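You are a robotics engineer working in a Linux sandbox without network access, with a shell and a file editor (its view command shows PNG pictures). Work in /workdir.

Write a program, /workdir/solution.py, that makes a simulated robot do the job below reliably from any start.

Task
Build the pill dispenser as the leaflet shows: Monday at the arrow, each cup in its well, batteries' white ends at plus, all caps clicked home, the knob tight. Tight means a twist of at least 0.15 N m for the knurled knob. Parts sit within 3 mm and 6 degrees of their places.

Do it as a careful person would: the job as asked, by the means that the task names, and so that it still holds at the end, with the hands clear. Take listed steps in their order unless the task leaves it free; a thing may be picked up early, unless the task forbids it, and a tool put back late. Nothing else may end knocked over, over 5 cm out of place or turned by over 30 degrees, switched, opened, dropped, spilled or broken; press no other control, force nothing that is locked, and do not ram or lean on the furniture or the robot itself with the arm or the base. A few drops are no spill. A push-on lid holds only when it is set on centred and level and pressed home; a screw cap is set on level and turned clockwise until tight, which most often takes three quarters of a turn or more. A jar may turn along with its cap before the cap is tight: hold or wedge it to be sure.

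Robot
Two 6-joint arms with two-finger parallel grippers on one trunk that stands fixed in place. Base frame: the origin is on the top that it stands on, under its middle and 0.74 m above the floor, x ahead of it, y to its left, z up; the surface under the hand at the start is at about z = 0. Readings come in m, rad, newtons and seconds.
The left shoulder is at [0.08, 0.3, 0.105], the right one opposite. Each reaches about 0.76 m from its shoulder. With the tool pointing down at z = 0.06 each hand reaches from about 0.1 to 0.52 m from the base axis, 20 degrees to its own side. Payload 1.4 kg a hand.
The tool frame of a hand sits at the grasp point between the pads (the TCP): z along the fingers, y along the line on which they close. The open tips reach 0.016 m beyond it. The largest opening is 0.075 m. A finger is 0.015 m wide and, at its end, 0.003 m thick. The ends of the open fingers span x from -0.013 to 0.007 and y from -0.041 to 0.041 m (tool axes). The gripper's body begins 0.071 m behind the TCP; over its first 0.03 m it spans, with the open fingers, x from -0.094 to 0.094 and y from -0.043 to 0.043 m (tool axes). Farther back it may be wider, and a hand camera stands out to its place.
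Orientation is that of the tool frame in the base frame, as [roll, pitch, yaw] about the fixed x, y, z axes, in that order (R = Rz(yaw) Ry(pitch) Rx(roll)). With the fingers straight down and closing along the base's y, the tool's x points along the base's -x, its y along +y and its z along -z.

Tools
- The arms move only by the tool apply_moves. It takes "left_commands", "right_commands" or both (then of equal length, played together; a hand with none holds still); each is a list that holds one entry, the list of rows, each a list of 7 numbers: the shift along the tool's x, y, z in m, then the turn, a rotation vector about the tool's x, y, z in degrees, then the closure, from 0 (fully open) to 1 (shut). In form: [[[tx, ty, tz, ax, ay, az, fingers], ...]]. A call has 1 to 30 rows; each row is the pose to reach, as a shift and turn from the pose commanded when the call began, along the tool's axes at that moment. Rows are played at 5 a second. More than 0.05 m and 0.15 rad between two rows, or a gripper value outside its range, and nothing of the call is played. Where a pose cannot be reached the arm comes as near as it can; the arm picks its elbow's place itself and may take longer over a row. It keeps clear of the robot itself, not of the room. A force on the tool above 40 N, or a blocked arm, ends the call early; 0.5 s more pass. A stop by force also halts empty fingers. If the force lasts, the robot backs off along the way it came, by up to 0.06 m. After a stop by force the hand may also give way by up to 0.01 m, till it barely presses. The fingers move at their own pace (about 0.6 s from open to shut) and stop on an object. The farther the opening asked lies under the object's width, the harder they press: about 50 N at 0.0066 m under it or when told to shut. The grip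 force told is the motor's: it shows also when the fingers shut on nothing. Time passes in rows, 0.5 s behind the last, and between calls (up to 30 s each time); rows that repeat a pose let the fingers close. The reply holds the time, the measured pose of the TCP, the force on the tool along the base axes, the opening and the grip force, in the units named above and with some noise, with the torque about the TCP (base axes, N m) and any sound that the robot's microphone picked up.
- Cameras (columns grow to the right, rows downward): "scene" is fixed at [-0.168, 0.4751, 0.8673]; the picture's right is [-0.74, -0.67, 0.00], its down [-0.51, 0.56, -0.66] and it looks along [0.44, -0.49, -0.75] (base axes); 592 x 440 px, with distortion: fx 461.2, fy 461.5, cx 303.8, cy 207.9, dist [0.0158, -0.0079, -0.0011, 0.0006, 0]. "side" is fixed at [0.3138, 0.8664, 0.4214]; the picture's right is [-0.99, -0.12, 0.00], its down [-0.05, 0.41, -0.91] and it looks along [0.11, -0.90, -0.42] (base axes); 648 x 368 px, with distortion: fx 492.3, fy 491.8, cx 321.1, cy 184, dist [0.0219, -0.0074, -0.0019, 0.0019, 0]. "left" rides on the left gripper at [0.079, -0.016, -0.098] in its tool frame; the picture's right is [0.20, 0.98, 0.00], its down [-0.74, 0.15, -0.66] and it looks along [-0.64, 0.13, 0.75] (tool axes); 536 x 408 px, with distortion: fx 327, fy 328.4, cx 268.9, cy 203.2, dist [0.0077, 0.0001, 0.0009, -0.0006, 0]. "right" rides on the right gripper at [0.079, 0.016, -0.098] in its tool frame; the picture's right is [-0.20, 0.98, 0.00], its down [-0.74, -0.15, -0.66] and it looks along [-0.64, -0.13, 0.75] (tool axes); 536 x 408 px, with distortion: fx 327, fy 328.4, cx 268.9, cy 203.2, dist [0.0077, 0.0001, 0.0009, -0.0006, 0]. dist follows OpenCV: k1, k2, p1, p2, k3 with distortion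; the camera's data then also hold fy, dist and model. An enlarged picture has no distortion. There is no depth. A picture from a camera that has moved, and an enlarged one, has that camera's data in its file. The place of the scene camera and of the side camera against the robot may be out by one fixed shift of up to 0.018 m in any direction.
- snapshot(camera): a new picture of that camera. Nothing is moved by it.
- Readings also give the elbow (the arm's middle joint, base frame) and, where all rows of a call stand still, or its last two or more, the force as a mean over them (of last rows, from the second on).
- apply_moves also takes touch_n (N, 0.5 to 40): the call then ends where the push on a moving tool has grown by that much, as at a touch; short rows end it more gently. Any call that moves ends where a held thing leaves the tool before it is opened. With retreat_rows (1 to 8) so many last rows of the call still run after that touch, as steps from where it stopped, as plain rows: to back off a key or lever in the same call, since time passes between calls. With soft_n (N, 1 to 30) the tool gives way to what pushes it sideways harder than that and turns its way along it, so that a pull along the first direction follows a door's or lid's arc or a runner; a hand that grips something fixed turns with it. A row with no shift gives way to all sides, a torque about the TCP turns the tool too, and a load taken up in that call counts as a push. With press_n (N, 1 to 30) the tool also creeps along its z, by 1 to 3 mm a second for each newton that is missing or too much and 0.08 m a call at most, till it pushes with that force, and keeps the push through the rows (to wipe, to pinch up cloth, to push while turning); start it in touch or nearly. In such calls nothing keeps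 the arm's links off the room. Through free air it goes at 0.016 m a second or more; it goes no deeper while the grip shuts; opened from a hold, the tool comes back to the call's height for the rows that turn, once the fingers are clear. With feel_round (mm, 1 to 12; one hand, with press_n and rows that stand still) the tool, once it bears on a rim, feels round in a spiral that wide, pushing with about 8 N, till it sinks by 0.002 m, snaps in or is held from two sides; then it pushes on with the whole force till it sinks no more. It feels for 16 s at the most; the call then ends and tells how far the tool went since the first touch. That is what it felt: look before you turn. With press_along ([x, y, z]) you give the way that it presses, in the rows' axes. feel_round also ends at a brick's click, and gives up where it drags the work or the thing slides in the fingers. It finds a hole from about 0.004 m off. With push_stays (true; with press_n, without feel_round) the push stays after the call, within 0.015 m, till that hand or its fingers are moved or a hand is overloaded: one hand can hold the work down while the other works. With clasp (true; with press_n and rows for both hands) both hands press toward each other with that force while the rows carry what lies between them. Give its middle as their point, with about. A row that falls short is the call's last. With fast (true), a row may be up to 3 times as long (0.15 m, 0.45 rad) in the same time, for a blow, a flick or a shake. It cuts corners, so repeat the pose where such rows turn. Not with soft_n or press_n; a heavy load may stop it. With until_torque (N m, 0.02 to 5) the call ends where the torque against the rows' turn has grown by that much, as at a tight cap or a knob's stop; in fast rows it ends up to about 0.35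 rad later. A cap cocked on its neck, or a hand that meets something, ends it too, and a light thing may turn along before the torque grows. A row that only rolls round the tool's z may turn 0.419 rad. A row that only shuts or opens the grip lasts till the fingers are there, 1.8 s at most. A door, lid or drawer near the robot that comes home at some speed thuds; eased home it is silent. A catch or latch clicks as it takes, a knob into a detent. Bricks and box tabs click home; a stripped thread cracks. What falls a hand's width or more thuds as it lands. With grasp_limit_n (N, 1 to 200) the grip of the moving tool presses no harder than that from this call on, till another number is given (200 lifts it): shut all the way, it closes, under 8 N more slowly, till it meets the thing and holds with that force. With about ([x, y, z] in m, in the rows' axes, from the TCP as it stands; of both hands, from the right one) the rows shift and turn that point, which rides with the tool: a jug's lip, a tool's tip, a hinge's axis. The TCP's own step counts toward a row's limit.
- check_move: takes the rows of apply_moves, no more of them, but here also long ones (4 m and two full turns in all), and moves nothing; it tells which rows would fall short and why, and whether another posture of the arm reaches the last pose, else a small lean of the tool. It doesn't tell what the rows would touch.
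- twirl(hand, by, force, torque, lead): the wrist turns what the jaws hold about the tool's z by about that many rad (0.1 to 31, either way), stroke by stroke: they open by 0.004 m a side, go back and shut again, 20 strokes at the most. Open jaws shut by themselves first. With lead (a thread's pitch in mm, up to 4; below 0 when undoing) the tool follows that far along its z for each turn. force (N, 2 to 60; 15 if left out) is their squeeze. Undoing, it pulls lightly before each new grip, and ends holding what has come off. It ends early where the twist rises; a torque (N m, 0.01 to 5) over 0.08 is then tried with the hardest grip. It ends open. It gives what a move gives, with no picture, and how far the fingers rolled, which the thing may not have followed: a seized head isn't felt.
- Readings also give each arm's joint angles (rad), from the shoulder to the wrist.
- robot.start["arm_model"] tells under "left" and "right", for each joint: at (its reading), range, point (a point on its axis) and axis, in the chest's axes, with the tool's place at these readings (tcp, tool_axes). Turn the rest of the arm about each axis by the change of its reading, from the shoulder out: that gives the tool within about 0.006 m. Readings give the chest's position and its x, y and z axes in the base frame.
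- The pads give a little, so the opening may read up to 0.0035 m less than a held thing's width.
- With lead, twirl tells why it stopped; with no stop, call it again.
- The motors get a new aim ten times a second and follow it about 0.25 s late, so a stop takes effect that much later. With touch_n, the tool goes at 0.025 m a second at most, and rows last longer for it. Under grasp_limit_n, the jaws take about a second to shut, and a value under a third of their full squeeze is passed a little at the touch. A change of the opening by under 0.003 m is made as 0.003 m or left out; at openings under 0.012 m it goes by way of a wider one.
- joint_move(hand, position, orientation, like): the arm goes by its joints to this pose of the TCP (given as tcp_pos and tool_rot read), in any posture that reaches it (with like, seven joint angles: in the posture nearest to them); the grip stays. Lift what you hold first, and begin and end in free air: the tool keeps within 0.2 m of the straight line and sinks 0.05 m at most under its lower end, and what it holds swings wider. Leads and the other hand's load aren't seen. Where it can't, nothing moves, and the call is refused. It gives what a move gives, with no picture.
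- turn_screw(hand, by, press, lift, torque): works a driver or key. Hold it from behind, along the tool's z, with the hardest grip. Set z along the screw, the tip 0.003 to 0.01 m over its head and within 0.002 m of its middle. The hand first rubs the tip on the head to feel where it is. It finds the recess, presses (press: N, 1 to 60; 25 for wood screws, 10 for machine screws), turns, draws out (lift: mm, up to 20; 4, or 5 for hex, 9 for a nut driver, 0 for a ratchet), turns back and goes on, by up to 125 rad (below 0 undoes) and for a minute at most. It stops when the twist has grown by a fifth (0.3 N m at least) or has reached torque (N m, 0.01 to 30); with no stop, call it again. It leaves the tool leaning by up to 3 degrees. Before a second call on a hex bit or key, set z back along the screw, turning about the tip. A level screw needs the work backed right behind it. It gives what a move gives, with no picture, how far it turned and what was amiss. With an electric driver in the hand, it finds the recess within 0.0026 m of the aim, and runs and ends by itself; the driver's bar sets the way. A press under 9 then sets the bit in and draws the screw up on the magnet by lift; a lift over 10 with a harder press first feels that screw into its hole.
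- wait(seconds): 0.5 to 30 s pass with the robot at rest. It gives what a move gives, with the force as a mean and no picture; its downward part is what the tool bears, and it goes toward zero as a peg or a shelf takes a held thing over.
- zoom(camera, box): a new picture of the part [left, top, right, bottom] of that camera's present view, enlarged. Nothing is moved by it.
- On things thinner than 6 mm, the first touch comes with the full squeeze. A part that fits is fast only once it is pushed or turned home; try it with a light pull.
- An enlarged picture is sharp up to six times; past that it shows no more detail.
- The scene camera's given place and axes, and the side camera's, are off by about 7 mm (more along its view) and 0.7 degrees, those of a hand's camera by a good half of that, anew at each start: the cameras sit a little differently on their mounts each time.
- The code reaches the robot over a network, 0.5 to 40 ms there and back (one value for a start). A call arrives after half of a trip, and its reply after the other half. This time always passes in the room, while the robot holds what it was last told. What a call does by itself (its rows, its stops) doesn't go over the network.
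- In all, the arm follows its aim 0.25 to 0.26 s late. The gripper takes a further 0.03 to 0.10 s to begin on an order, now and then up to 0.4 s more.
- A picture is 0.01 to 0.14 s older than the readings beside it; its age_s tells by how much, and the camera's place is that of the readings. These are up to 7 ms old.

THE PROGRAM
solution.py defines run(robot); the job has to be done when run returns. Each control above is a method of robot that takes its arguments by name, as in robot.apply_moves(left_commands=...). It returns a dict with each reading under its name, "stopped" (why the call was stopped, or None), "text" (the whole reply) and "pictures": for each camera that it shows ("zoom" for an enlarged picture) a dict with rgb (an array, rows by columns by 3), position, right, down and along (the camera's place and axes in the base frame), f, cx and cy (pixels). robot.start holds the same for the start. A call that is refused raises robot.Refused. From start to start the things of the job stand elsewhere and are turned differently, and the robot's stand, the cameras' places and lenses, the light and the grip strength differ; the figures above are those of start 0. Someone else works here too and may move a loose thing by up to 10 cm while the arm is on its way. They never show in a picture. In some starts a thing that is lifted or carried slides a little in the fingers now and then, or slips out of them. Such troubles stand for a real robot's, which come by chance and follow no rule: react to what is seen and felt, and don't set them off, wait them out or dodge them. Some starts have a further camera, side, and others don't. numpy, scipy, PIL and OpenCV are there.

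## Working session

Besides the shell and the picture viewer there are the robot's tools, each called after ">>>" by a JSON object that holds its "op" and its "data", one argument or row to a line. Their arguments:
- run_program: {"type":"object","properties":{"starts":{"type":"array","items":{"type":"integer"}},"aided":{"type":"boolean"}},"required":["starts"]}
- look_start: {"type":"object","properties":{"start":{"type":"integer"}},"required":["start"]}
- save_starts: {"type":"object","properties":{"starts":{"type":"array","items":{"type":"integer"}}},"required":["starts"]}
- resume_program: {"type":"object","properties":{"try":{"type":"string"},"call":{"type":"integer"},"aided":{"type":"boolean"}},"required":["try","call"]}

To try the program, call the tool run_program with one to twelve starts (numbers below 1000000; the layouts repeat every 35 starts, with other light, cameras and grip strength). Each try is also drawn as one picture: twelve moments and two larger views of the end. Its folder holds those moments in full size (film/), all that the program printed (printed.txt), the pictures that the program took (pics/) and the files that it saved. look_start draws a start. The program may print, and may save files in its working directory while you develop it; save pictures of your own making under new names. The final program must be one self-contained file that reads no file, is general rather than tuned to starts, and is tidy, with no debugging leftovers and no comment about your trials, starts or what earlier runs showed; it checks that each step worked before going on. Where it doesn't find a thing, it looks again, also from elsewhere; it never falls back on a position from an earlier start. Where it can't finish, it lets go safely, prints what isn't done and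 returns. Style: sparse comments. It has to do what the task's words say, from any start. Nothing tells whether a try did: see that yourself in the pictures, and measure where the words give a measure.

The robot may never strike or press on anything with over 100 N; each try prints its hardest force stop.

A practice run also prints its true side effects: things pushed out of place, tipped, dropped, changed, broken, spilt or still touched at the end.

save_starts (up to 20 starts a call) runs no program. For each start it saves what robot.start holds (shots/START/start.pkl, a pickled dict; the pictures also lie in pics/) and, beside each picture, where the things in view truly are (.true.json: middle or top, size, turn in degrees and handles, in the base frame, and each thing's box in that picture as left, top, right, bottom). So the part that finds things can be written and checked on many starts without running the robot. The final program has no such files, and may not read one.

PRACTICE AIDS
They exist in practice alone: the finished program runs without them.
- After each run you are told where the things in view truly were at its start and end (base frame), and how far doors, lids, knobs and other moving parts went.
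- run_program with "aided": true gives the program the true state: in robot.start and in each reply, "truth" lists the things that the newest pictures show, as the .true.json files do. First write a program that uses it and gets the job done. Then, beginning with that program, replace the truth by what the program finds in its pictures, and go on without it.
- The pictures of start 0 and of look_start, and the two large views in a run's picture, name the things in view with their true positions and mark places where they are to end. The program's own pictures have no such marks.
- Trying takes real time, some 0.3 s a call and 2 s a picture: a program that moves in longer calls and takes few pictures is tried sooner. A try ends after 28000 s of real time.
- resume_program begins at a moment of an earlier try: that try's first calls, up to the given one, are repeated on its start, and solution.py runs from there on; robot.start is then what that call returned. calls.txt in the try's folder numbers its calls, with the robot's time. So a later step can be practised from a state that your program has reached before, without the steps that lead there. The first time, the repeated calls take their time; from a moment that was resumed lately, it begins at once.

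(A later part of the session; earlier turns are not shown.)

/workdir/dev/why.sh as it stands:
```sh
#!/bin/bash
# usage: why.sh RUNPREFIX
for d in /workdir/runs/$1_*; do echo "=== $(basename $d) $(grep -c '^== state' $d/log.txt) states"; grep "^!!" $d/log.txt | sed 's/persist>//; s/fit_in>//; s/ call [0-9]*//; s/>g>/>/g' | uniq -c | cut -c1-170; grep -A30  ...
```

>>> {"op": "run_program", "data": {
  "starts": [81,38,75,77,83,87,88,71,60,67,79,43],
  "aided": true
}}

```text
start 81: the program ran to its end; ended at 207 s after 197 calls; force stops 0; side effects: pd cover is still touched; picture: runs/032_start81/film.png
truly, at the start (base frame, m): dispenser base middle [0.36, -0.386, 0.05], turned -90.0 degrees; monday dose cup middle [0.305, -0.627, 0.016], turned -55.0 degrees; tuesday dose cup middle [0.129, -0.434, 0.016], turned 179.0 degrees; wednesday dose cup middle [0.26, -0.7, 0.016], turned 7.0 degrees; thursday dose cup middle [0.377, -0.539, 0.016], turned -105.0 degrees; friday dose cup middle [0.089, -0.553, 0.016], turned 2.0 degrees; saturday dose cup middle [0.36, -0.708, 0.016], turned 177.0 degrees; sunday dose cup middle [0.361, -0.6, 0.016], turned -74.0 degrees; cup wheel middle [0.39, -0.145, 0.015], turned -32.0 degrees; dispenser cover middle [0.516, -0.699, 0.029], turned 100.0 degrees; cover washer middle [0.452, -0.526, 0.013], turned -89.0 degrees; dispenser battery middle [0.147, -0.305, 0.007], turned -45.0 degrees; dispenser battery middle [0.174, -0.418, 0.007], turned -90.0 degrees; battery hatch middle [0.069, -0.135, 0.011], turned 117.0 degrees; alarm lens middle [0.517, 0.042, 0.012], turned 155.0 degrees; window lid middle [0.271, 0.085, 0.012], turned -65.0 degrees
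truly, at the end (base frame, m): dispenser base middle [0.36, -0.386, 0.05], turned -90.0 degrees; monday dose cup middle [0.305, -0.627, 0.016], turned -55.0 degrees; tuesday dose cup middle [0.129, -0.434, 0.016], turned 179.0 degrees; wednesday dose cup middle [0.26, -0.7, 0.016], turned 7.0 degrees; thursday dose cup middle [0.377, -0.539, 0.016], turned -105.0 degrees; friday dose cup middle [0.089, -0.553, 0.016], turned 2.0 degrees; saturday dose cup middle [0.36, -0.708, 0.016], turned 177.0 degrees; sunday dose cup middle [0.361, -0.6, 0.016], turned -74.0 degrees; cup wheel middle [0.39, -0.145, 0.015], turned -32.0 degrees; dispenser cover middle [0.512, -0.696, 0.091], turned 100.0 degrees; cover washer middle [0.452, -0.526, 0.013], turned -89.0 degrees; dispenser battery middle [0.147, -0.305, 0.007], turned -45.0 degrees; dispenser battery middle [0.174, -0.418, 0.007], turned -90.0 degrees; battery hatch middle [0.069, -0.135, 0.011], turned 117.0 degrees; alarm lens middle [0.278, -0.435, 0.04], turned 15.0 degrees; window lid middle [0.271, 0.085, 0.012], turned -65.0 degrees
CRASH

start 38: the program ran to its end; ended at 307 s after 209 calls; force stops 0; side effects: pd cover is still touched; picture: runs/032_start38/film.png
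truly, at the start (base frame, m): dispenser base middle [0.342, -0.369, 0.05], turned 89.0 degrees; monday dose cup middle [0.263, -0.61, 0.016], turned 76.0 degrees; tuesday dose cup middle [0.091, -0.458, 0.016], turned 46.0 degrees; wednesday dose cup middle [0.254, -0.714, 0.016], turned 46.0 degrees; thursday dose cup middle [0.362, -0.535, 0.016], turned -65.0 degrees; friday dose cup middle [0.1, -0.58, 0.016], turned -163.0 degrees; saturday dose cup middle [0.252, -0.785, 0.016], turned -138.0 degrees; sunday dose cup middle [0.26, -0.507, 0.016], turned -108.0 degrees; cup wheel middle [0.351, -0.154, 0.015], turned 93.0 degrees; dispenser cover middle [0.487, -0.748, 0.029], turned -93.0 degrees; cover washer middle [0.44, -0.544, 0.013], turned -103.0 degrees; dispenser battery middle [0.536, -0.047, 0.007], turned -150.0 degrees; dispenser battery middle [0.176, -0.013, 0.007], turned 104.0 degrees; battery hatch middle [0.067, -0.144, 0.011], turned -130.0 degrees; alarm lens middle [0.534, 0.027, 0.012], turned -67.0 degrees; window lid middle [0.267, 0.074, 0.012], turned 154.0 degrees
truly, at the end (base frame, m): dispenser base middle [0.342, -0.369, 0.05], turned 89.0 degrees; monday dose cup middle [0.263, -0.61, 0.016], turned 76.0 degrees; tuesday dose cup middle [0.091, -0.458, 0.016], turned 46.0 degrees; wednesday dose cup middle [0.254, -0.714, 0.016], turned 46.0 degrees; thursday dose cup middle [0.362, -0.535, 0.016], turned -65.0 degrees; friday dose cup middle [0.1, -0.58, 0.016], turned -163.0 degrees; saturday dose cup middle [0.252, -0.785, 0.016], turned -138.0 degrees; sunday dose cup middle [0.26, -0.507, 0.016], turned -108.0 degrees; cup wheel middle [0.351, -0.154, 0.015], turned 93.0 degrees; dispenser cover middle [0.481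, -0.744, 0.083], turned -93.0 degrees; cover washer middle [0.44, -0.544, 0.013], turned -103.0 degrees; dispenser battery middle [0.536, -0.047, 0.007], turned -150.0 degrees; dispenser battery middle [0.176, -0.013, 0.007], turned 104.0 degrees; battery hatch middle [0.067, -0.144, 0.011], turned -130.0 degrees; alarm lens middle [0.534, 0.027, 0.012], turned -67.0 degrees; window lid middle [0.267, 0.074, 0.012], turned 154.0 degrees
CRASH

start 75: the program ran to its end; ended at 356 s after 336 calls; force stops 0; side effects: none; picture: runs/032_start75/film.png
truly, at the start (base frame, m): dispenser base middle [0.339, -0.184, 0.05], turned -84.0 degrees; monday dose cup middle [0.236, -0.411, 0.016], turned -46.0 degrees; tuesday dose cup middle [0.146, -0.277, 0.016], turned -104.0 degrees; wednesday dose cup middle [0.128, -0.441, 0.016], turned -58.0 degrees; thursday dose cup middle [0.367, -0.369, 0.016], turned -87.0 degrees; friday dose cup middle [0.202, -0.355, 0.016], turned -11.0 degrees; saturday dose cup middle [0.287, -0.538, 0.016], turned -129.0 degrees; sunday dose cup middle [0.302, -0.353, 0.016], turned -91.0 degrees; cup wheel middle [0.398, 0.043, 0.015], turned 179.0 degrees; dispenser cover middle [0.466, -0.544, 0.029], turned 90.0 degrees; cover washer middle [0.434, -0.372, 0.013], turned -70.0 degrees; dispenser battery middle [0.255, 0.034, 0.007], turned 179.0 degrees; dispenser battery middle [0.089, 0.118, 0.007], turned -154.0 degrees; battery hatch middle [0.118, -0.071, 0.011], turned 162.0 degrees; alarm lens middle [0.321, 0.179, 0.012], turned -36.0 degrees; window lid middle [0.312, 0.283, 0.012], turned -122.0 degrees
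truly, at the end (base frame, m): dispenser base middle [0.339, -0.184, 0.05], turned -84.0 degrees; monday dose cup middle [0.236, -0.411, 0.016], turned -46.0 degrees; tuesday dose cup middle [0.146, -0.277, 0.016], turned -104.0 degrees; wednesday dose cup middle [0.128, -0.441, 0.016], turned -58.0 degrees; thursday dose cup middle [0.367, -0.369, 0.016], turned -87.0 degrees; friday dose cup middle [0.202, -0.355, 0.016], turned -11.0 degrees; saturday dose cup middle [0.287, -0.538, 0.016], turned -129.0 degrees; sunday dose cup middle [0.302, -0.353, 0.016], turned -91.0 degrees; cup wheel middle [0.398, 0.043, 0.015], turned 179.0 degrees; dispenser cover middle [0.373, -0.18, 0.057], turned -83.0 degrees; cover washer middle [0.393, -0.141, 0.073], turned -42.0 degrees; dispenser battery middle [0.255, 0.034, 0.007], turned 179.0 degrees; dispenser battery middle [0.089, 0.118, 0.007], turned -154.0 degrees; battery hatch middle [0.118, -0.071, 0.011], turned 162.0 degrees; alarm lens middle [0.321, 0.179, 0.012], turned -36.0 degrees; window lid middle [0.312, 0.283, 0.012], turned -122.0 degrees
Gave up, as no grip reaches the washer. Not done: fit the washer, fit the knob, tighten the knob, fit the window lid

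start 77: the program ran to its end; ended at 371 s after 355 calls; force stops 0; side effects: none; picture: runs/032_start77/film.png
truly, at the start (base frame, m): dispenser base middle [0.357, 0.119, 0.05], turned -89.0 degrees; monday dose cup middle [0.238, -0.022, 0.016], turned -75.0 degrees; tuesday dose cup middle [0.106, 0.137, 0.016], turned 148.0 degrees; wednesday dose cup middle [0.147, -0.203, 0.016], turned -72.0 degrees; thursday dose cup middle [0.379, -0.032, 0.016], turned -97.0 degrees; friday dose cup middle [0.177, -0.072, 0.016], turned -55.0 degrees; saturday dose cup middle [0.322, -0.244, 0.016], turned 93.0 degrees; sunday dose cup middle [0.299, -0.054, 0.016], turned 74.0 degrees; cup wheel middle [0.415, 0.345, 0.015], turned -50.0 degrees; dispenser cover middle [0.491, -0.209, 0.029], turned -80.0 degrees; cover washer middle [0.453, -0.056, 0.013], turned -73.0 degrees; dispenser battery middle [0.127, 0.464, 0.007], turned -128.0 degrees; dispenser battery middle [0.115, 0.208, 0.007], turned -74.0 degrees; battery hatch middle [0.304, 0.535, 0.011], turned 45.0 degrees; alarm lens middle [0.426, 0.605, 0.012], turned -171.0 degrees; window lid middle [0.197, 0.384, 0.012], turned 15.0 degrees
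truly, at the end (base frame, m): dispenser base middle [0.357, 0.119, 0.05], turned -89.0 degrees; monday dose cup middle [0.238, -0.022, 0.016], turned -75.0 degrees; tuesday dose cup middle [0.106, 0.137, 0.016], turned 148.0 degrees; wednesday dose cup middle [0.147, -0.203, 0.016], turned -72.0 degrees; thursday dose cup middle [0.379, -0.032, 0.016], turned -97.0 degrees; friday dose cup middle [0.177, -0.072, 0.016], turned -55.0 degrees; saturday dose cup middle [0.322, -0.244, 0.016], turned 93.0 degrees; sunday dose cup middle [0.299, -0.054, 0.016], turned 74.0 degrees; cup wheel middle [0.415, 0.345, 0.015], turned -50.0 degrees; dispenser cover middle [0.39, 0.119, 0.057], turned -90.0 degrees; cover washer middle [0.397, 0.118, 0.087], turned -73.0 degrees; dispenser battery middle [0.127, 0.464, 0.007], turned -128.0 degrees; dispenser battery middle [0.115, 0.208, 0.007], turned -74.0 degrees; battery hatch middle [0.304, 0.535, 0.011], turned 45.0 degrees; alarm lens middle [0.426, 0.605, 0.012], turned -171.0 degrees; window lid middle [0.197, 0.384, 0.012], turned 15.0 degrees
Gave up, as no grip reaches the washer. Not done: fit the washer, fit the knob, tighten the knob, fit the window lid

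start 83: the program ran to its end; ended at 773 s after 762 calls; force stops 0; side effects: none; picture: runs/032_start83/film.png
truly, at the start (base frame, m): dispenser base middle [0.36, -0.08, 0.05], turned -90.0 degrees; monday dose cup middle [0.238, -0.347, 0.016], turned -80.0 degrees; tuesday dose cup middle [0.163, -0.284, 0.016], turned -6.0 degrees; wednesday dose cup middle [0.11, -0.439, 0.016], turned -73.0 degrees; thursday dose cup middle [0.383, -0.227, 0.016], turned 161.0 degrees; friday dose cup middle [0.231, -0.233, 0.016], turned -58.0 degrees; saturday dose cup middle [0.234, -0.401, 0.016], turned -67.0 degrees; sunday dose cup middle [0.328, -0.236, 0.016], turned -166.0 degrees; cup wheel middle [0.374, 0.161, 0.015], turned -81.0 degrees; dispenser cover middle [0.498, -0.461, 0.029], turned 51.0 degrees; cover washer middle [0.478, -0.239, 0.013], turned -111.0 degrees; dispenser battery middle [0.115, 0.066, 0.007], turned -54.0 degrees; dispenser battery middle [0.147, -0.085, 0.007], turned 38.0 degrees; battery hatch middle [0.171, 0.192, 0.011], turned -176.0 degrees; alarm lens middle [0.338, 0.345, 0.012], turned 177.0 degrees; window lid middle [0.14, -0.007, 0.012], turned -43.0 degrees
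truly, at the end (base frame, m): dispenser base middle [0.36, -0.081, 0.05], turned -90.0 degrees; monday dose cup middle [0.238, -0.347, 0.016], turned -80.0 degrees; tuesday dose cup middle [0.163, -0.284, 0.016], turned -6.0 degrees; wednesday dose cup middle [0.11, -0.439, 0.016], turned -73.0 degrees; thursday dose cup middle [0.383, -0.227, 0.016], turned 161.0 degrees; friday dose cup middle [0.231, -0.233, 0.016], turned -58.0 degrees; saturday dose cup middle [0.234, -0.401, 0.016], turned -67.0 degrees; sunday dose cup middle [0.328, -0.236, 0.016], turned -166.0 degrees; cup wheel middle [0.374, 0.161, 0.015], turned -81.0 degrees; dispenser cover middle [0.393, -0.081, 0.057], turned -91.0 degrees; cover washer middle [0.399, -0.08, 0.087], turned -85.0 degrees; dispenser battery middle [0.115, 0.066, 0.007], turned -54.0 degrees; dispenser battery middle [0.147, -0.085, 0.007], turned 38.0 degrees; battery hatch middle [0.171, 0.192, 0.011], turned -176.0 degrees; alarm lens middle [0.338, 0.345, 0.012], turned 177.0 degrees; window lid middle [0.14, -0.007, 0.012], turned -43.0 degrees

start 87: the program ran to its end; ended at 322 s after 385 calls; force stops 0; side effects: none; picture: runs/032_start87/film.png
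truly, at the start (base frame, m): dispenser base middle [0.36, -0.18, 0.05], turned -90.0 degrees; monday dose cup middle [0.259, -0.448, 0.016], turned -91.0 degrees; tuesday dose cup middle [0.142, -0.257, 0.016], turned 107.0 degrees; wednesday dose cup middle [0.161, -0.46, 0.016], turned 157.0 degrees; thursday dose cup middle [0.395, -0.311, 0.016], turned 71.0 degrees; friday dose cup middle [0.132, -0.351, 0.016], turned -136.0 degrees; saturday dose cup middle [0.308, -0.511, 0.016], turned -139.0 degrees; sunday dose cup middle [0.288, -0.362, 0.016], turned -83.0 degrees; cup wheel middle [0.415, 0.045, 0.015], turned -50.0 degrees; dispenser cover middle [0.493, -0.541, 0.029], turned -98.0 degrees; cover washer middle [0.444, -0.383, 0.013], turned -54.0 degrees; dispenser battery middle [0.178, -0.158, 0.007], turned 19.0 degrees; dispenser battery middle [0.279, 0.015, 0.007], turned -74.0 degrees; battery hatch middle [0.162, 0.166, 0.011], turned 98.0 degrees; alarm lens middle [0.322, 0.232, 0.012], turned 86.0 degrees; window lid middle [0.194, 0.005, 0.012], turned -49.0 degrees
truly, at the end (base frame, m): dispenser base middle [0.36, -0.18, 0.05], turned -90.0 degrees; monday dose cup middle [0.259, -0.448, 0.016], turned -91.0 degrees; tuesday dose cup middle [0.142, -0.257, 0.016], turned 107.0 degrees; wednesday dose cup middle [0.161, -0.46, 0.016], turned 157.0 degrees; thursday dose cup middle [0.395, -0.311, 0.016], turned 71.0 degrees; friday dose cup middle [0.132, -0.351, 0.016], turned -136.0 degrees; saturday dose cup middle [0.308, -0.511, 0.016], turned -139.0 degrees; sunday dose cup middle [0.288, -0.362, 0.016], turned -83.0 degrees; cup wheel middle [0.415, 0.045, 0.015], turned -50.0 degrees; dispenser cover middle [0.393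, -0.18, 0.057], turned -90.0 degrees; cover washer middle [0.4, -0.179, 0.087], turned -20.0 degrees; dispenser battery middle [0.178, -0.158, 0.007], turned 19.0 degrees; dispenser battery middle [0.279, 0.015, 0.007], turned -74.0 degrees; battery hatch middle [0.162, 0.166, 0.011], turned 98.0 degrees; alarm lens middle [0.322, 0.232, 0.012], turned 86.0 degrees; window lid middle [0.344, -0.181, 0.082], turned -90.0 degrees

start 88: the program ran to its end; ended at 379 s after 515 calls; force stops 0; side effects: none; picture: runs/032_start88/film.png
truly, at the start (base frame, m): dispenser base middle [0.31, -0.13, 0.05], turned -90.0 degrees; monday dose cup middle [0.283, -0.368, 0.016], turned -2.0 degrees; tuesday dose cup middle [0.133, -0.22, 0.016], turned -55.0 degrees; wednesday dose cup middle [0.079, -0.538, 0.016], turned -24.0 degrees; thursday dose cup middle [0.339, -0.285, 0.016], turned -88.0 degrees; friday dose cup middle [0.301, -0.431, 0.016], turned 133.0 degrees; saturday dose cup middle [0.255, -0.488, 0.016], turned 152.0 degrees; sunday dose cup middle [0.16, -0.289, 0.016], turned -85.0 degrees; cup wheel middle [0.285, 0.144, 0.015], turned -47.0 degrees; dispenser cover middle [0.469, -0.511, 0.029], turned 153.0 degrees; cover washer middle [0.412, -0.285, 0.013], turned -63.0 degrees; dispenser battery middle [0.119, -0.025, 0.007], turned 148.0 degrees; dispenser battery middle [0.027, -0.07, 0.007], turned -7.0 degrees; battery hatch middle [0.076, -0.141, 0.011], turned 42.0 degrees; alarm lens middle [0.112, 0.14, 0.012], turned 4.0 degrees; window lid middle [0.302, 0.316, 0.012], turned -42.0 degrees
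truly, at the end (base frame, m): dispenser base middle [0.31, -0.13, 0.05], turned -90.0 degrees; monday dose cup middle [0.283, -0.368, 0.016], turned -2.0 degrees; tuesday dose cup middle [0.133, -0.22, 0.016], turned -55.0 degrees; wednesday dose cup middle [0.079, -0.538, 0.016], turned -24.0 degrees; thursday dose cup middle [0.339, -0.285, 0.016], turned -88.0 degrees; friday dose cup middle [0.301, -0.431, 0.016], turned 133.0 degrees; saturday dose cup middle [0.255, -0.488, 0.016], turned 152.0 degrees; sunday dose cup middle [0.16, -0.289, 0.016], turned -85.0 degrees; cup wheel middle [0.285, 0.144, 0.015], turned -47.0 degrees; dispenser cover middle [0.343, -0.13, 0.057], turned -89.0 degrees; cover washer middle [0.349, -0.13, 0.087], turned -56.0 degrees; dispenser battery middle [0.119, -0.025, 0.007], turned 148.0 degrees; dispenser battery middle [0.027, -0.07, 0.007], turned -7.0 degrees; battery hatch middle [0.076, -0.141, 0.011], turned 42.0 degrees; alarm lens middle [0.112, 0.14, 0.012], turned 4.0 degrees; window lid middle [0.302, 0.316, 0.012], turned -42.0 degrees

start 71: the program ran to its end; ended at 929 s after 1166 calls; force stops 0; side effects: none; picture: runs/032_start71/film.png
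truly, at the start (base frame, m): dispenser base middle [0.349, 0.111, 0.05], turned -86.0 degrees; monday dose cup middle [0.316, -0.125, 0.016], turned -79.0 degrees; tuesday dose cup middle [0.13, -0.012, 0.016], turned 58.0 degrees; wednesday dose cup middle [0.217, -0.091, 0.016], turned -120.0 degrees; thursday dose cup middle [0.381, -0.035, 0.016], turned -106.0 degrees; friday dose cup middle [0.162, -0.098, 0.016], turned -84.0 degrees; saturday dose cup middle [0.221, -0.219, 0.016], turned 143.0 degrees; sunday dose cup middle [0.32, -0.057, 0.016], turned 101.0 degrees; cup wheel middle [0.407, 0.377, 0.015], turned -67.0 degrees; dispenser cover middle [0.521, -0.225, 0.029], turned -28.0 degrees; cover washer middle [0.458, -0.027, 0.013], turned -95.0 degrees; dispenser battery middle [0.14, 0.088, 0.007], turned 110.0 degrees; dispenser battery middle [0.181, 0.579, 0.007], turned 55.0 degrees; battery hatch middle [0.25, 0.386, 0.011], turned -12.0 degrees; alarm lens middle [0.172, 0.306, 0.012], turned -86.0 degrees; window lid middle [0.186, 0.485, 0.012], turned -72.0 degrees
truly, at the end (base frame, m): dispenser base middle [0.349, 0.111, 0.05], turned -86.0 degrees; monday dose cup middle [0.316, -0.125, 0.016], turned -79.0 degrees; tuesday dose cup middle [0.13, -0.012, 0.016], turned 58.0 degrees; wednesday dose cup middle [0.217, -0.091, 0.016], turned -120.0 degrees; thursday dose cup middle [0.381, -0.035, 0.016], turned -106.0 degrees; friday dose cup middle [0.162, -0.098, 0.016], turned -84.0 degrees; saturday dose cup middle [0.221, -0.219, 0.016], turned 143.0 degrees; sunday dose cup middle [0.32, -0.057, 0.016], turned 101.0 degrees; cup wheel middle [0.407, 0.377, 0.015], turned -67.0 degrees; dispenser cover middle [0.382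, 0.113, 0.057], turned -87.0 degrees; cover washer middle [0.39, 0.114, 0.087], turned -114.0 degrees; dispenser battery middle [0.266, 0.141, 0.038], turned -86.0 degrees; dispenser battery middle [0.237, 0.139, 0.037], turned -86.0 degrees; battery hatch middle [0.25, 0.386, 0.011], turned -12.0 degrees; alarm lens middle [0.172, 0.306, 0.012], turned -86.0 degrees; window lid middle [0.186, 0.485, 0.012], turned -72.0 degrees

start 60: the program ran to its end; ended at 699 s after 684 calls; force stops 0; side effects: none; picture: runs/032_start60/film.png
truly, at the start (base frame, m): dispenser base middle [0.36, 0.12, 0.05], turned -90.0 degrees; monday dose cup middle [0.32, -0.052, 0.016], turned 12.0 degrees; tuesday dose cup middle [0.279, -0.128, 0.016], turned -127.0 degrees; wednesday dose cup middle [0.232, -0.204, 0.016], turned 94.0 degrees; friday dose cup middle [0.117, -0.013, 0.016], turned -99.0 degrees; saturday dose cup middle [0.355, -0.198, 0.016], turned -59.0 degrees; sunday dose cup middle [0.347, -0.001, 0.016], turned -6.0 degrees; cup wheel middle [0.393, 0.343, 0.015], turned -52.0 degrees; dispenser cover middle [0.527, -0.224, 0.029], turned 22.0 degrees; cover washer middle [0.472, -0.027, 0.013], turned -77.0 degrees; dispenser battery middle [0.124, 0.099, 0.007], turned 163.0 degrees; dispenser battery middle [0.136, 0.15, 0.007], turned 166.0 degrees; battery hatch middle [0.169, 0.269, 0.011], turned -67.0 degrees; alarm lens middle [0.133, 0.39, 0.012], turned -127.0 degrees; window lid middle [0.441, 0.562, 0.012], turned -34.0 degrees; knurled knob middle [0.546, 0.441, 0.01], turned 30.0 degrees
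truly, at the end (base frame, m): dispenser base middle [0.36, 0.12, 0.05], turned -90.0 degrees; monday dose cup middle [0.32, -0.052, 0.016], turned 12.0 degrees; tuesday dose cup middle [0.279, -0.128, 0.016], turned -127.0 degrees; wednesday dose cup middle [0.232, -0.204, 0.016], turned 94.0 degrees; thursday dose cup middle [0.404, -0.012, 0.016], turned 157.0 degrees; friday dose cup middle [0.117, -0.013, 0.016], turned -99.0 degrees; saturday dose cup middle [0.355, -0.198, 0.016], turned -59.0 degrees; sunday dose cup middle [0.347, -0.001, 0.016], turned -6.0 degrees; cup wheel middle [0.393, 0.343, 0.015], turned -52.0 degrees; dispenser cover middle [0.527, -0.224, 0.029], turned 22.0 degrees; cover washer middle [0.472, -0.027, 0.013], turned -77.0 degrees; dispenser battery middle [0.278, 0.156, 0.037], turned -90.0 degrees; dispenser battery middle [0.136, 0.15, 0.007], turned 166.0 degrees; battery hatch middle [0.169, 0.269, 0.011], turned -67.0 degrees; alarm lens middle [0.278, 0.07, 0.04], turned 88.0 degrees; window lid middle [0.441, 0.562, 0.012], turned -34.0 degrees

start 67: the program ran to its end; ended at 1264 s after 1338 calls; force stops 0; side effects: none; picture: runs/032_start67/film.png
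truly, at the start (base frame, m): dispenser base middle [0.36, 0.02, 0.05], turned -90.0 degrees; monday dose cup middle [0.226, -0.182, 0.016], turned -88.0 degrees; tuesday dose cup middle [0.306, -0.203, 0.016], turned -55.0 degrees; wednesday dose cup middle [0.236, -0.3, 0.016], turned 137.0 degrees; thursday dose cup middle [0.382, -0.128, 0.016], turned 66.0 degrees; friday dose cup middle [0.186, -0.121, 0.016], turned 54.0 degrees; saturday dose cup middle [0.293, -0.257, 0.016], turned 78.0 degrees; sunday dose cup middle [0.195, -0.059, 0.016], turned -100.0 degrees; cup wheel middle [0.404, 0.272, 0.015], turned 84.0 degrees; dispenser cover middle [0.527, -0.343, 0.029], turned -11.0 degrees; cover washer middle [0.451, -0.149, 0.013], turned -112.0 degrees; dispenser battery middle [0.097, -0.019, 0.007], turned 73.0 degrees; dispenser battery middle [0.148, 0.16, 0.007], turned 154.0 degrees; battery hatch middle [0.399, 0.431, 0.011], turned 163.0 degrees; alarm lens middle [0.478, 0.48, 0.012], turned 56.0 degrees; window lid middle [0.225, 0.345, 0.012], turned -31.0 degrees
truly, at the end (base frame, m): dispenser base middle [0.36, 0.02, 0.05], turned -90.0 degrees; monday dose cup middle [0.226, -0.182, 0.016], turned -88.0 degrees; tuesday dose cup middle [0.385, -0.19, 0.016], turned -107.0 degrees; wednesday dose cup middle [0.409, -0.036, 0.05], turned 152.0 degrees; thursday dose cup middle [0.382, -0.128, 0.016], turned 66.0 degrees; friday dose cup middle [0.186, -0.121, 0.016], turned 54.0 degrees; saturday dose cup middle [0.293, -0.257, 0.016], turned 78.0 degrees; sunday dose cup middle [0.195, -0.059, 0.016], turned -100.0 degrees; cup wheel middle [0.4, 0.02, 0.045], turned -93.0 degrees; dispenser cover middle [0.527, -0.343, 0.029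], turned -11.0 degrees; cover washer middle [0.451, -0.149, 0.013], turned -112.0 degrees; dispenser battery middle [0.097, -0.019, 0.007], turned 73.0 degrees; dispenser battery middle [0.148, 0.16, 0.007], turned 154.0 degrees; battery hatch middle [0.399, 0.431, 0.011], turned 163.0 degrees; alarm lens middle [0.478, 0.48, 0.012], turned 56.0 degrees; window lid middle [0.225, 0.345, 0.012], turned -31.0 degrees
Gave up, as missed the Tuesday cup. Not done: fit the Tuesday cup, fit the Monday cup, fit the Sunday cup, fit the Saturday cup, fit the Friday cup, fit the Thursday cup, fit the cover, fit the washer, fit the knob, tighten the knob, fit the window lid

start 79: the program ran to its end; ended at 424 s after 594 calls; force stops 0; side effects: none; picture: runs/032_start79/film.png
truly, at the start (base frame, m): dispenser base middle [0.36, -0.08, 0.05], turned -90.0 degrees; monday dose cup middle [0.356, -0.3, 0.016], turned 87.0 degrees; tuesday dose cup middle [0.172, -0.216, 0.016], turned 26.0 degrees; wednesday dose cup middle [0.231, -0.332, 0.016], turned -100.0 degrees; thursday dose cup middle [0.385, -0.236, 0.016], turned -119.0 degrees; friday dose cup middle [0.178, -0.279, 0.016], turned -142.0 degrees; saturday dose cup middle [0.201, -0.402, 0.016], turned 92.0 degrees; sunday dose cup middle [0.301, -0.261, 0.016], turned -84.0 degrees; cup wheel middle [0.415, 0.145, 0.015], turned -50.0 degrees; dispenser cover middle [0.494, -0.408, 0.029], turned 11.0 degrees; cover washer middle [0.456, -0.222, 0.013], turned -67.0 degrees; dispenser battery middle [0.127, -0.185, 0.007], turned 86.0 degrees; dispenser battery middle [0.265, 0.209, 0.007], turned 87.0 degrees; battery hatch middle [0.025, 0.141, 0.011], turned 89.0 degrees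; alarm lens middle [0.355, 0.353, 0.012], turned -156.0 degrees; window lid middle [0.137, 0.039, 0.012], turned 168.0 degrees
truly, at the end (base frame, m): dispenser base middle [0.36, -0.08, 0.05], turned -90.0 degrees; monday dose cup middle [0.356, -0.3, 0.016], turned 87.0 degrees; tuesday dose cup middle [0.172, -0.216, 0.016], turned 26.0 degrees; wednesday dose cup middle [0.231, -0.332, 0.016], turned -100.0 degrees; thursday dose cup middle [0.385, -0.236, 0.016], turned -119.0 degrees; friday dose cup middle [0.178, -0.279, 0.016], turned -142.0 degrees; saturday dose cup middle [0.201, -0.402, 0.016], turned 92.0 degrees; sunday dose cup middle [0.301, -0.261, 0.016], turned -84.0 degrees; cup wheel middle [0.415, 0.145, 0.015], turned -50.0 degrees; dispenser cover middle [0.394, -0.08, 0.057], turned -90.0 degrees; cover washer middle [0.4, -0.081, 0.087], turned -57.0 degrees; dispenser battery middle [0.127, -0.185, 0.007], turned 86.0 degrees; dispenser battery middle [0.265, 0.209, 0.007], turned 87.0 degrees; battery hatch middle [0.264, -0.044, 0.038], turned -90.0 degrees; alarm lens middle [0.355, 0.353, 0.012], turned -156.0 degrees; window lid middle [0.137, 0.039, 0.012], turned 168.0 degrees

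start 43: the program ran to its end; ended at 877 s after 1057 calls; force stops 0; side effects: none; picture: runs/032_start43/film.png
truly, at the start (base frame, m): dispenser base middle [0.36, 0.12, 0.05], turned -90.0 degrees; monday dose cup middle [0.251, -0.086, 0.016], turned -9.0 degrees; tuesday dose cup middle [0.303, -0.072, 0.016], turned 85.0 degrees; wednesday dose cup middle [0.347, -0.226, 0.016], turned -122.0 degrees; thursday dose cup middle [0.408, -0.096, 0.016], turned 44.0 degrees; friday dose cup middle [0.144, -0.082, 0.016], turned -164.0 degrees; saturday dose cup middle [0.29, -0.166, 0.016], turned 48.0 degrees; sunday dose cup middle [0.364, -0.005, 0.016], turned -84.0 degrees; cup wheel middle [0.399, 0.342, 0.015], turned -50.0 degrees; dispenser cover middle [0.506, -0.253, 0.029], turned -23.0 degrees; dispenser battery middle [0.29, 0.527, 0.007], turned 65.0 degrees; dispenser battery middle [0.142, 0.042, 0.007], turned 173.0 degrees; battery hatch middle [0.21, 0.353, 0.011], turned -30.0 degrees; alarm lens middle [0.13, 0.483, 0.012], turned -79.0 degrees; window lid middle [0.136, 0.152, 0.012], turned 43.0 degrees; knurled knob middle [0.394, 0.547, 0.01], turned -124.0 degrees
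truly, at the end (base frame, m): dispenser base middle [0.36, 0.12, 0.05], turned -90.0 degrees; monday dose cup middle [0.251, -0.086, 0.016], turned -9.0 degrees; tuesday dose cup middle [0.303, -0.072, 0.016], turned 85.0 degrees; wednesday dose cup middle [0.347, -0.226, 0.016], turned -122.0 degrees; thursday dose cup middle [0.408, -0.096, 0.016], turned 44.0 degrees; friday dose cup middle [0.144, -0.082, 0.016], turned -164.0 degrees; saturday dose cup middle [0.29, -0.166, 0.016], turned 48.0 degrees; sunday dose cup middle [0.364, -0.005, 0.016], turned -84.0 degrees; cup wheel middle [0.399, 0.342, 0.015], turned -50.0 degrees; dispenser cover middle [0.394, 0.12, 0.057], turned -90.0 degrees; dispenser battery middle [0.29, 0.527, 0.007], turned 65.0 degrees; dispenser battery middle [0.142, 0.042, 0.007], turned 173.0 degrees; battery hatch middle [0.21, 0.353, 0.011], turned -30.0 degrees; alarm lens middle [0.13, 0.483, 0.012], turned -79.0 degrees; window lid middle [0.136, 0.152, 0.012], turned 43.0 degrees; knurled knob middle [0.295, 0.007, 0.017], turned 173.0 degrees
Gave up, as the knob is not where it was. Not done: fit the knob, tighten the knob, fit the window lid
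```

```bash
cd /workdir; dev/why.sh 032; tail -22 runs/032_start81/log.txt | cut -c1-170; for d in runs/032_*; do tail -1 $d/log.txt; done
```

```text
=== 032_start38 1 states
END real 669 cpu 100
=== 032_start43 3 states
      1 !! Lost('the cover is not where it was') fetch>grasp>sight_part
      1 !! Trouble('INJECTED regrip') insert
      1 !! Lost('the knob is not where it was') insert
      1 !! Trouble("the knob doesn't go in") insert>insert
      7 !! Lost('the knob is not where it was') fetch>grasp>sight_part
=== 032_start60 3 states
      1 !! Missing('the base is not to be found') survey>find
      1 !! Lost('the battery is not where it was') insert
      1 !! Trouble('something is in the way') fetch>grasp>approach
      1 !! Lost('the alarm lens is not where it was') insert
=== 032_start67 3 states
      1 !! Lost('the cup wheel is not where it was') insert
      1 !! Lost('the Wednesday cup is not where it was') insert
      1 !! Lost('the Tuesday cup is not where it was') insert
      1 !! Trouble('missed the Tuesday cup') fetch>grasp>shut
      1 !! Lost('the Tuesday cup is not where it was') fetch>grasp>sight_part
      1 !! Missing('the Tuesday cup is not to be found') locate>find
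      1 !! Lost('the Tuesday cup is not where it was') fetch>grasp>sight_part
      1 !! Missing('the Tuesday cup is not to be found') locate>find
      3 !! Trouble('missed the Tuesday cup') fetch>grasp>shut
=== 032_start71 5 states
      1 !! Lost('the battery is not where it was') insert
      1 !! Trouble("the washer doesn't go in") insert>insert
      1 !! Missing('the washer is not to be found') locate>find
      3 !! Trouble('something is in the way') fetch>grasp>approach
=== 032_start75 2 states
      1 !! Lost('the cover is not where it was') fetch>rise>glide>follow>follow>play
      1 !! Lost('the washer is not where it was') insert
      8 !! NoWay('no grip reaches the washer') fetch>next_move>cheapest_move
=== 032_start77 2 states
      1 !! Lost('the washer is not where it was') insert
      8 !! NoWay('no grip reaches the washer') fetch>next_move>cheapest_move
=== 032_start79 4 states
      1 !! Trouble('something is in the way') fetch>take_anyhow>grasp>approach
      1 !! Lost('the battery hatch is not where it was') insert
      1 !! Lost('the washer is not where it was') insert
=== 032_start81 2 states
END real 554 cpu 72
=== 032_start83 5 states
      1 !! Lost('the knob is not where it was') insert
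=== 032_start87 4 states
      1 !! Lost('the window lid is not where it was') insert
=== 032_start88 3 states
      1 !! Lost('the cover is not where it was') insert
      1 !! Trouble("the washer doesn't go in") insert>insert
  File "solution.py", line 2088, in run
    try: _run(Spy(robot))
         ~~~~^^^^^^^^^^^^
  File "solution.py", line 1949, in run
    if trouble := job.persist(step, *parts):
                  ~~~~~~~~~~~^^^^^^^^^^^^^^
  File "solution.py", line 2080, in persist
    r = _persist(job, step, *parts)
  File "solution.py", line 1911, in persist
    return step(*parts)
  File "solution.py", line 1857, in fit_in
    arm, target = self.fetch(part)
                  ~~~~~~~~~~^^^^^^
  File "solution.py", line 1726, in fetch
    self.put_down(arm, self.resting_place(arm))
                       ~~~~~~~~~~~~~~~~~~^^^^^
  File "solution.py", line 1238, in resting_place
    poses = flat(spots[:, :1], spots[:, 1:2], YAWS)
                 ~~~~~^^^^^^^
IndexError: too many indices for array: array is 1-dimensional, but 2 were indexed

END real 554 cpu 72
END real 669 cpu 100
END real 1635 cpu 122
END real 1321 cpu 178
END real 1997 cpu 182
END real 1851 cpu 190
END real 765 cpu 80
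END real 838 cpu 86
END real 941 cpu 90
END real 554 cpu 72
END real 1559 cpu 110
END real 798 cpu 78
END real 963 cpu 99
```

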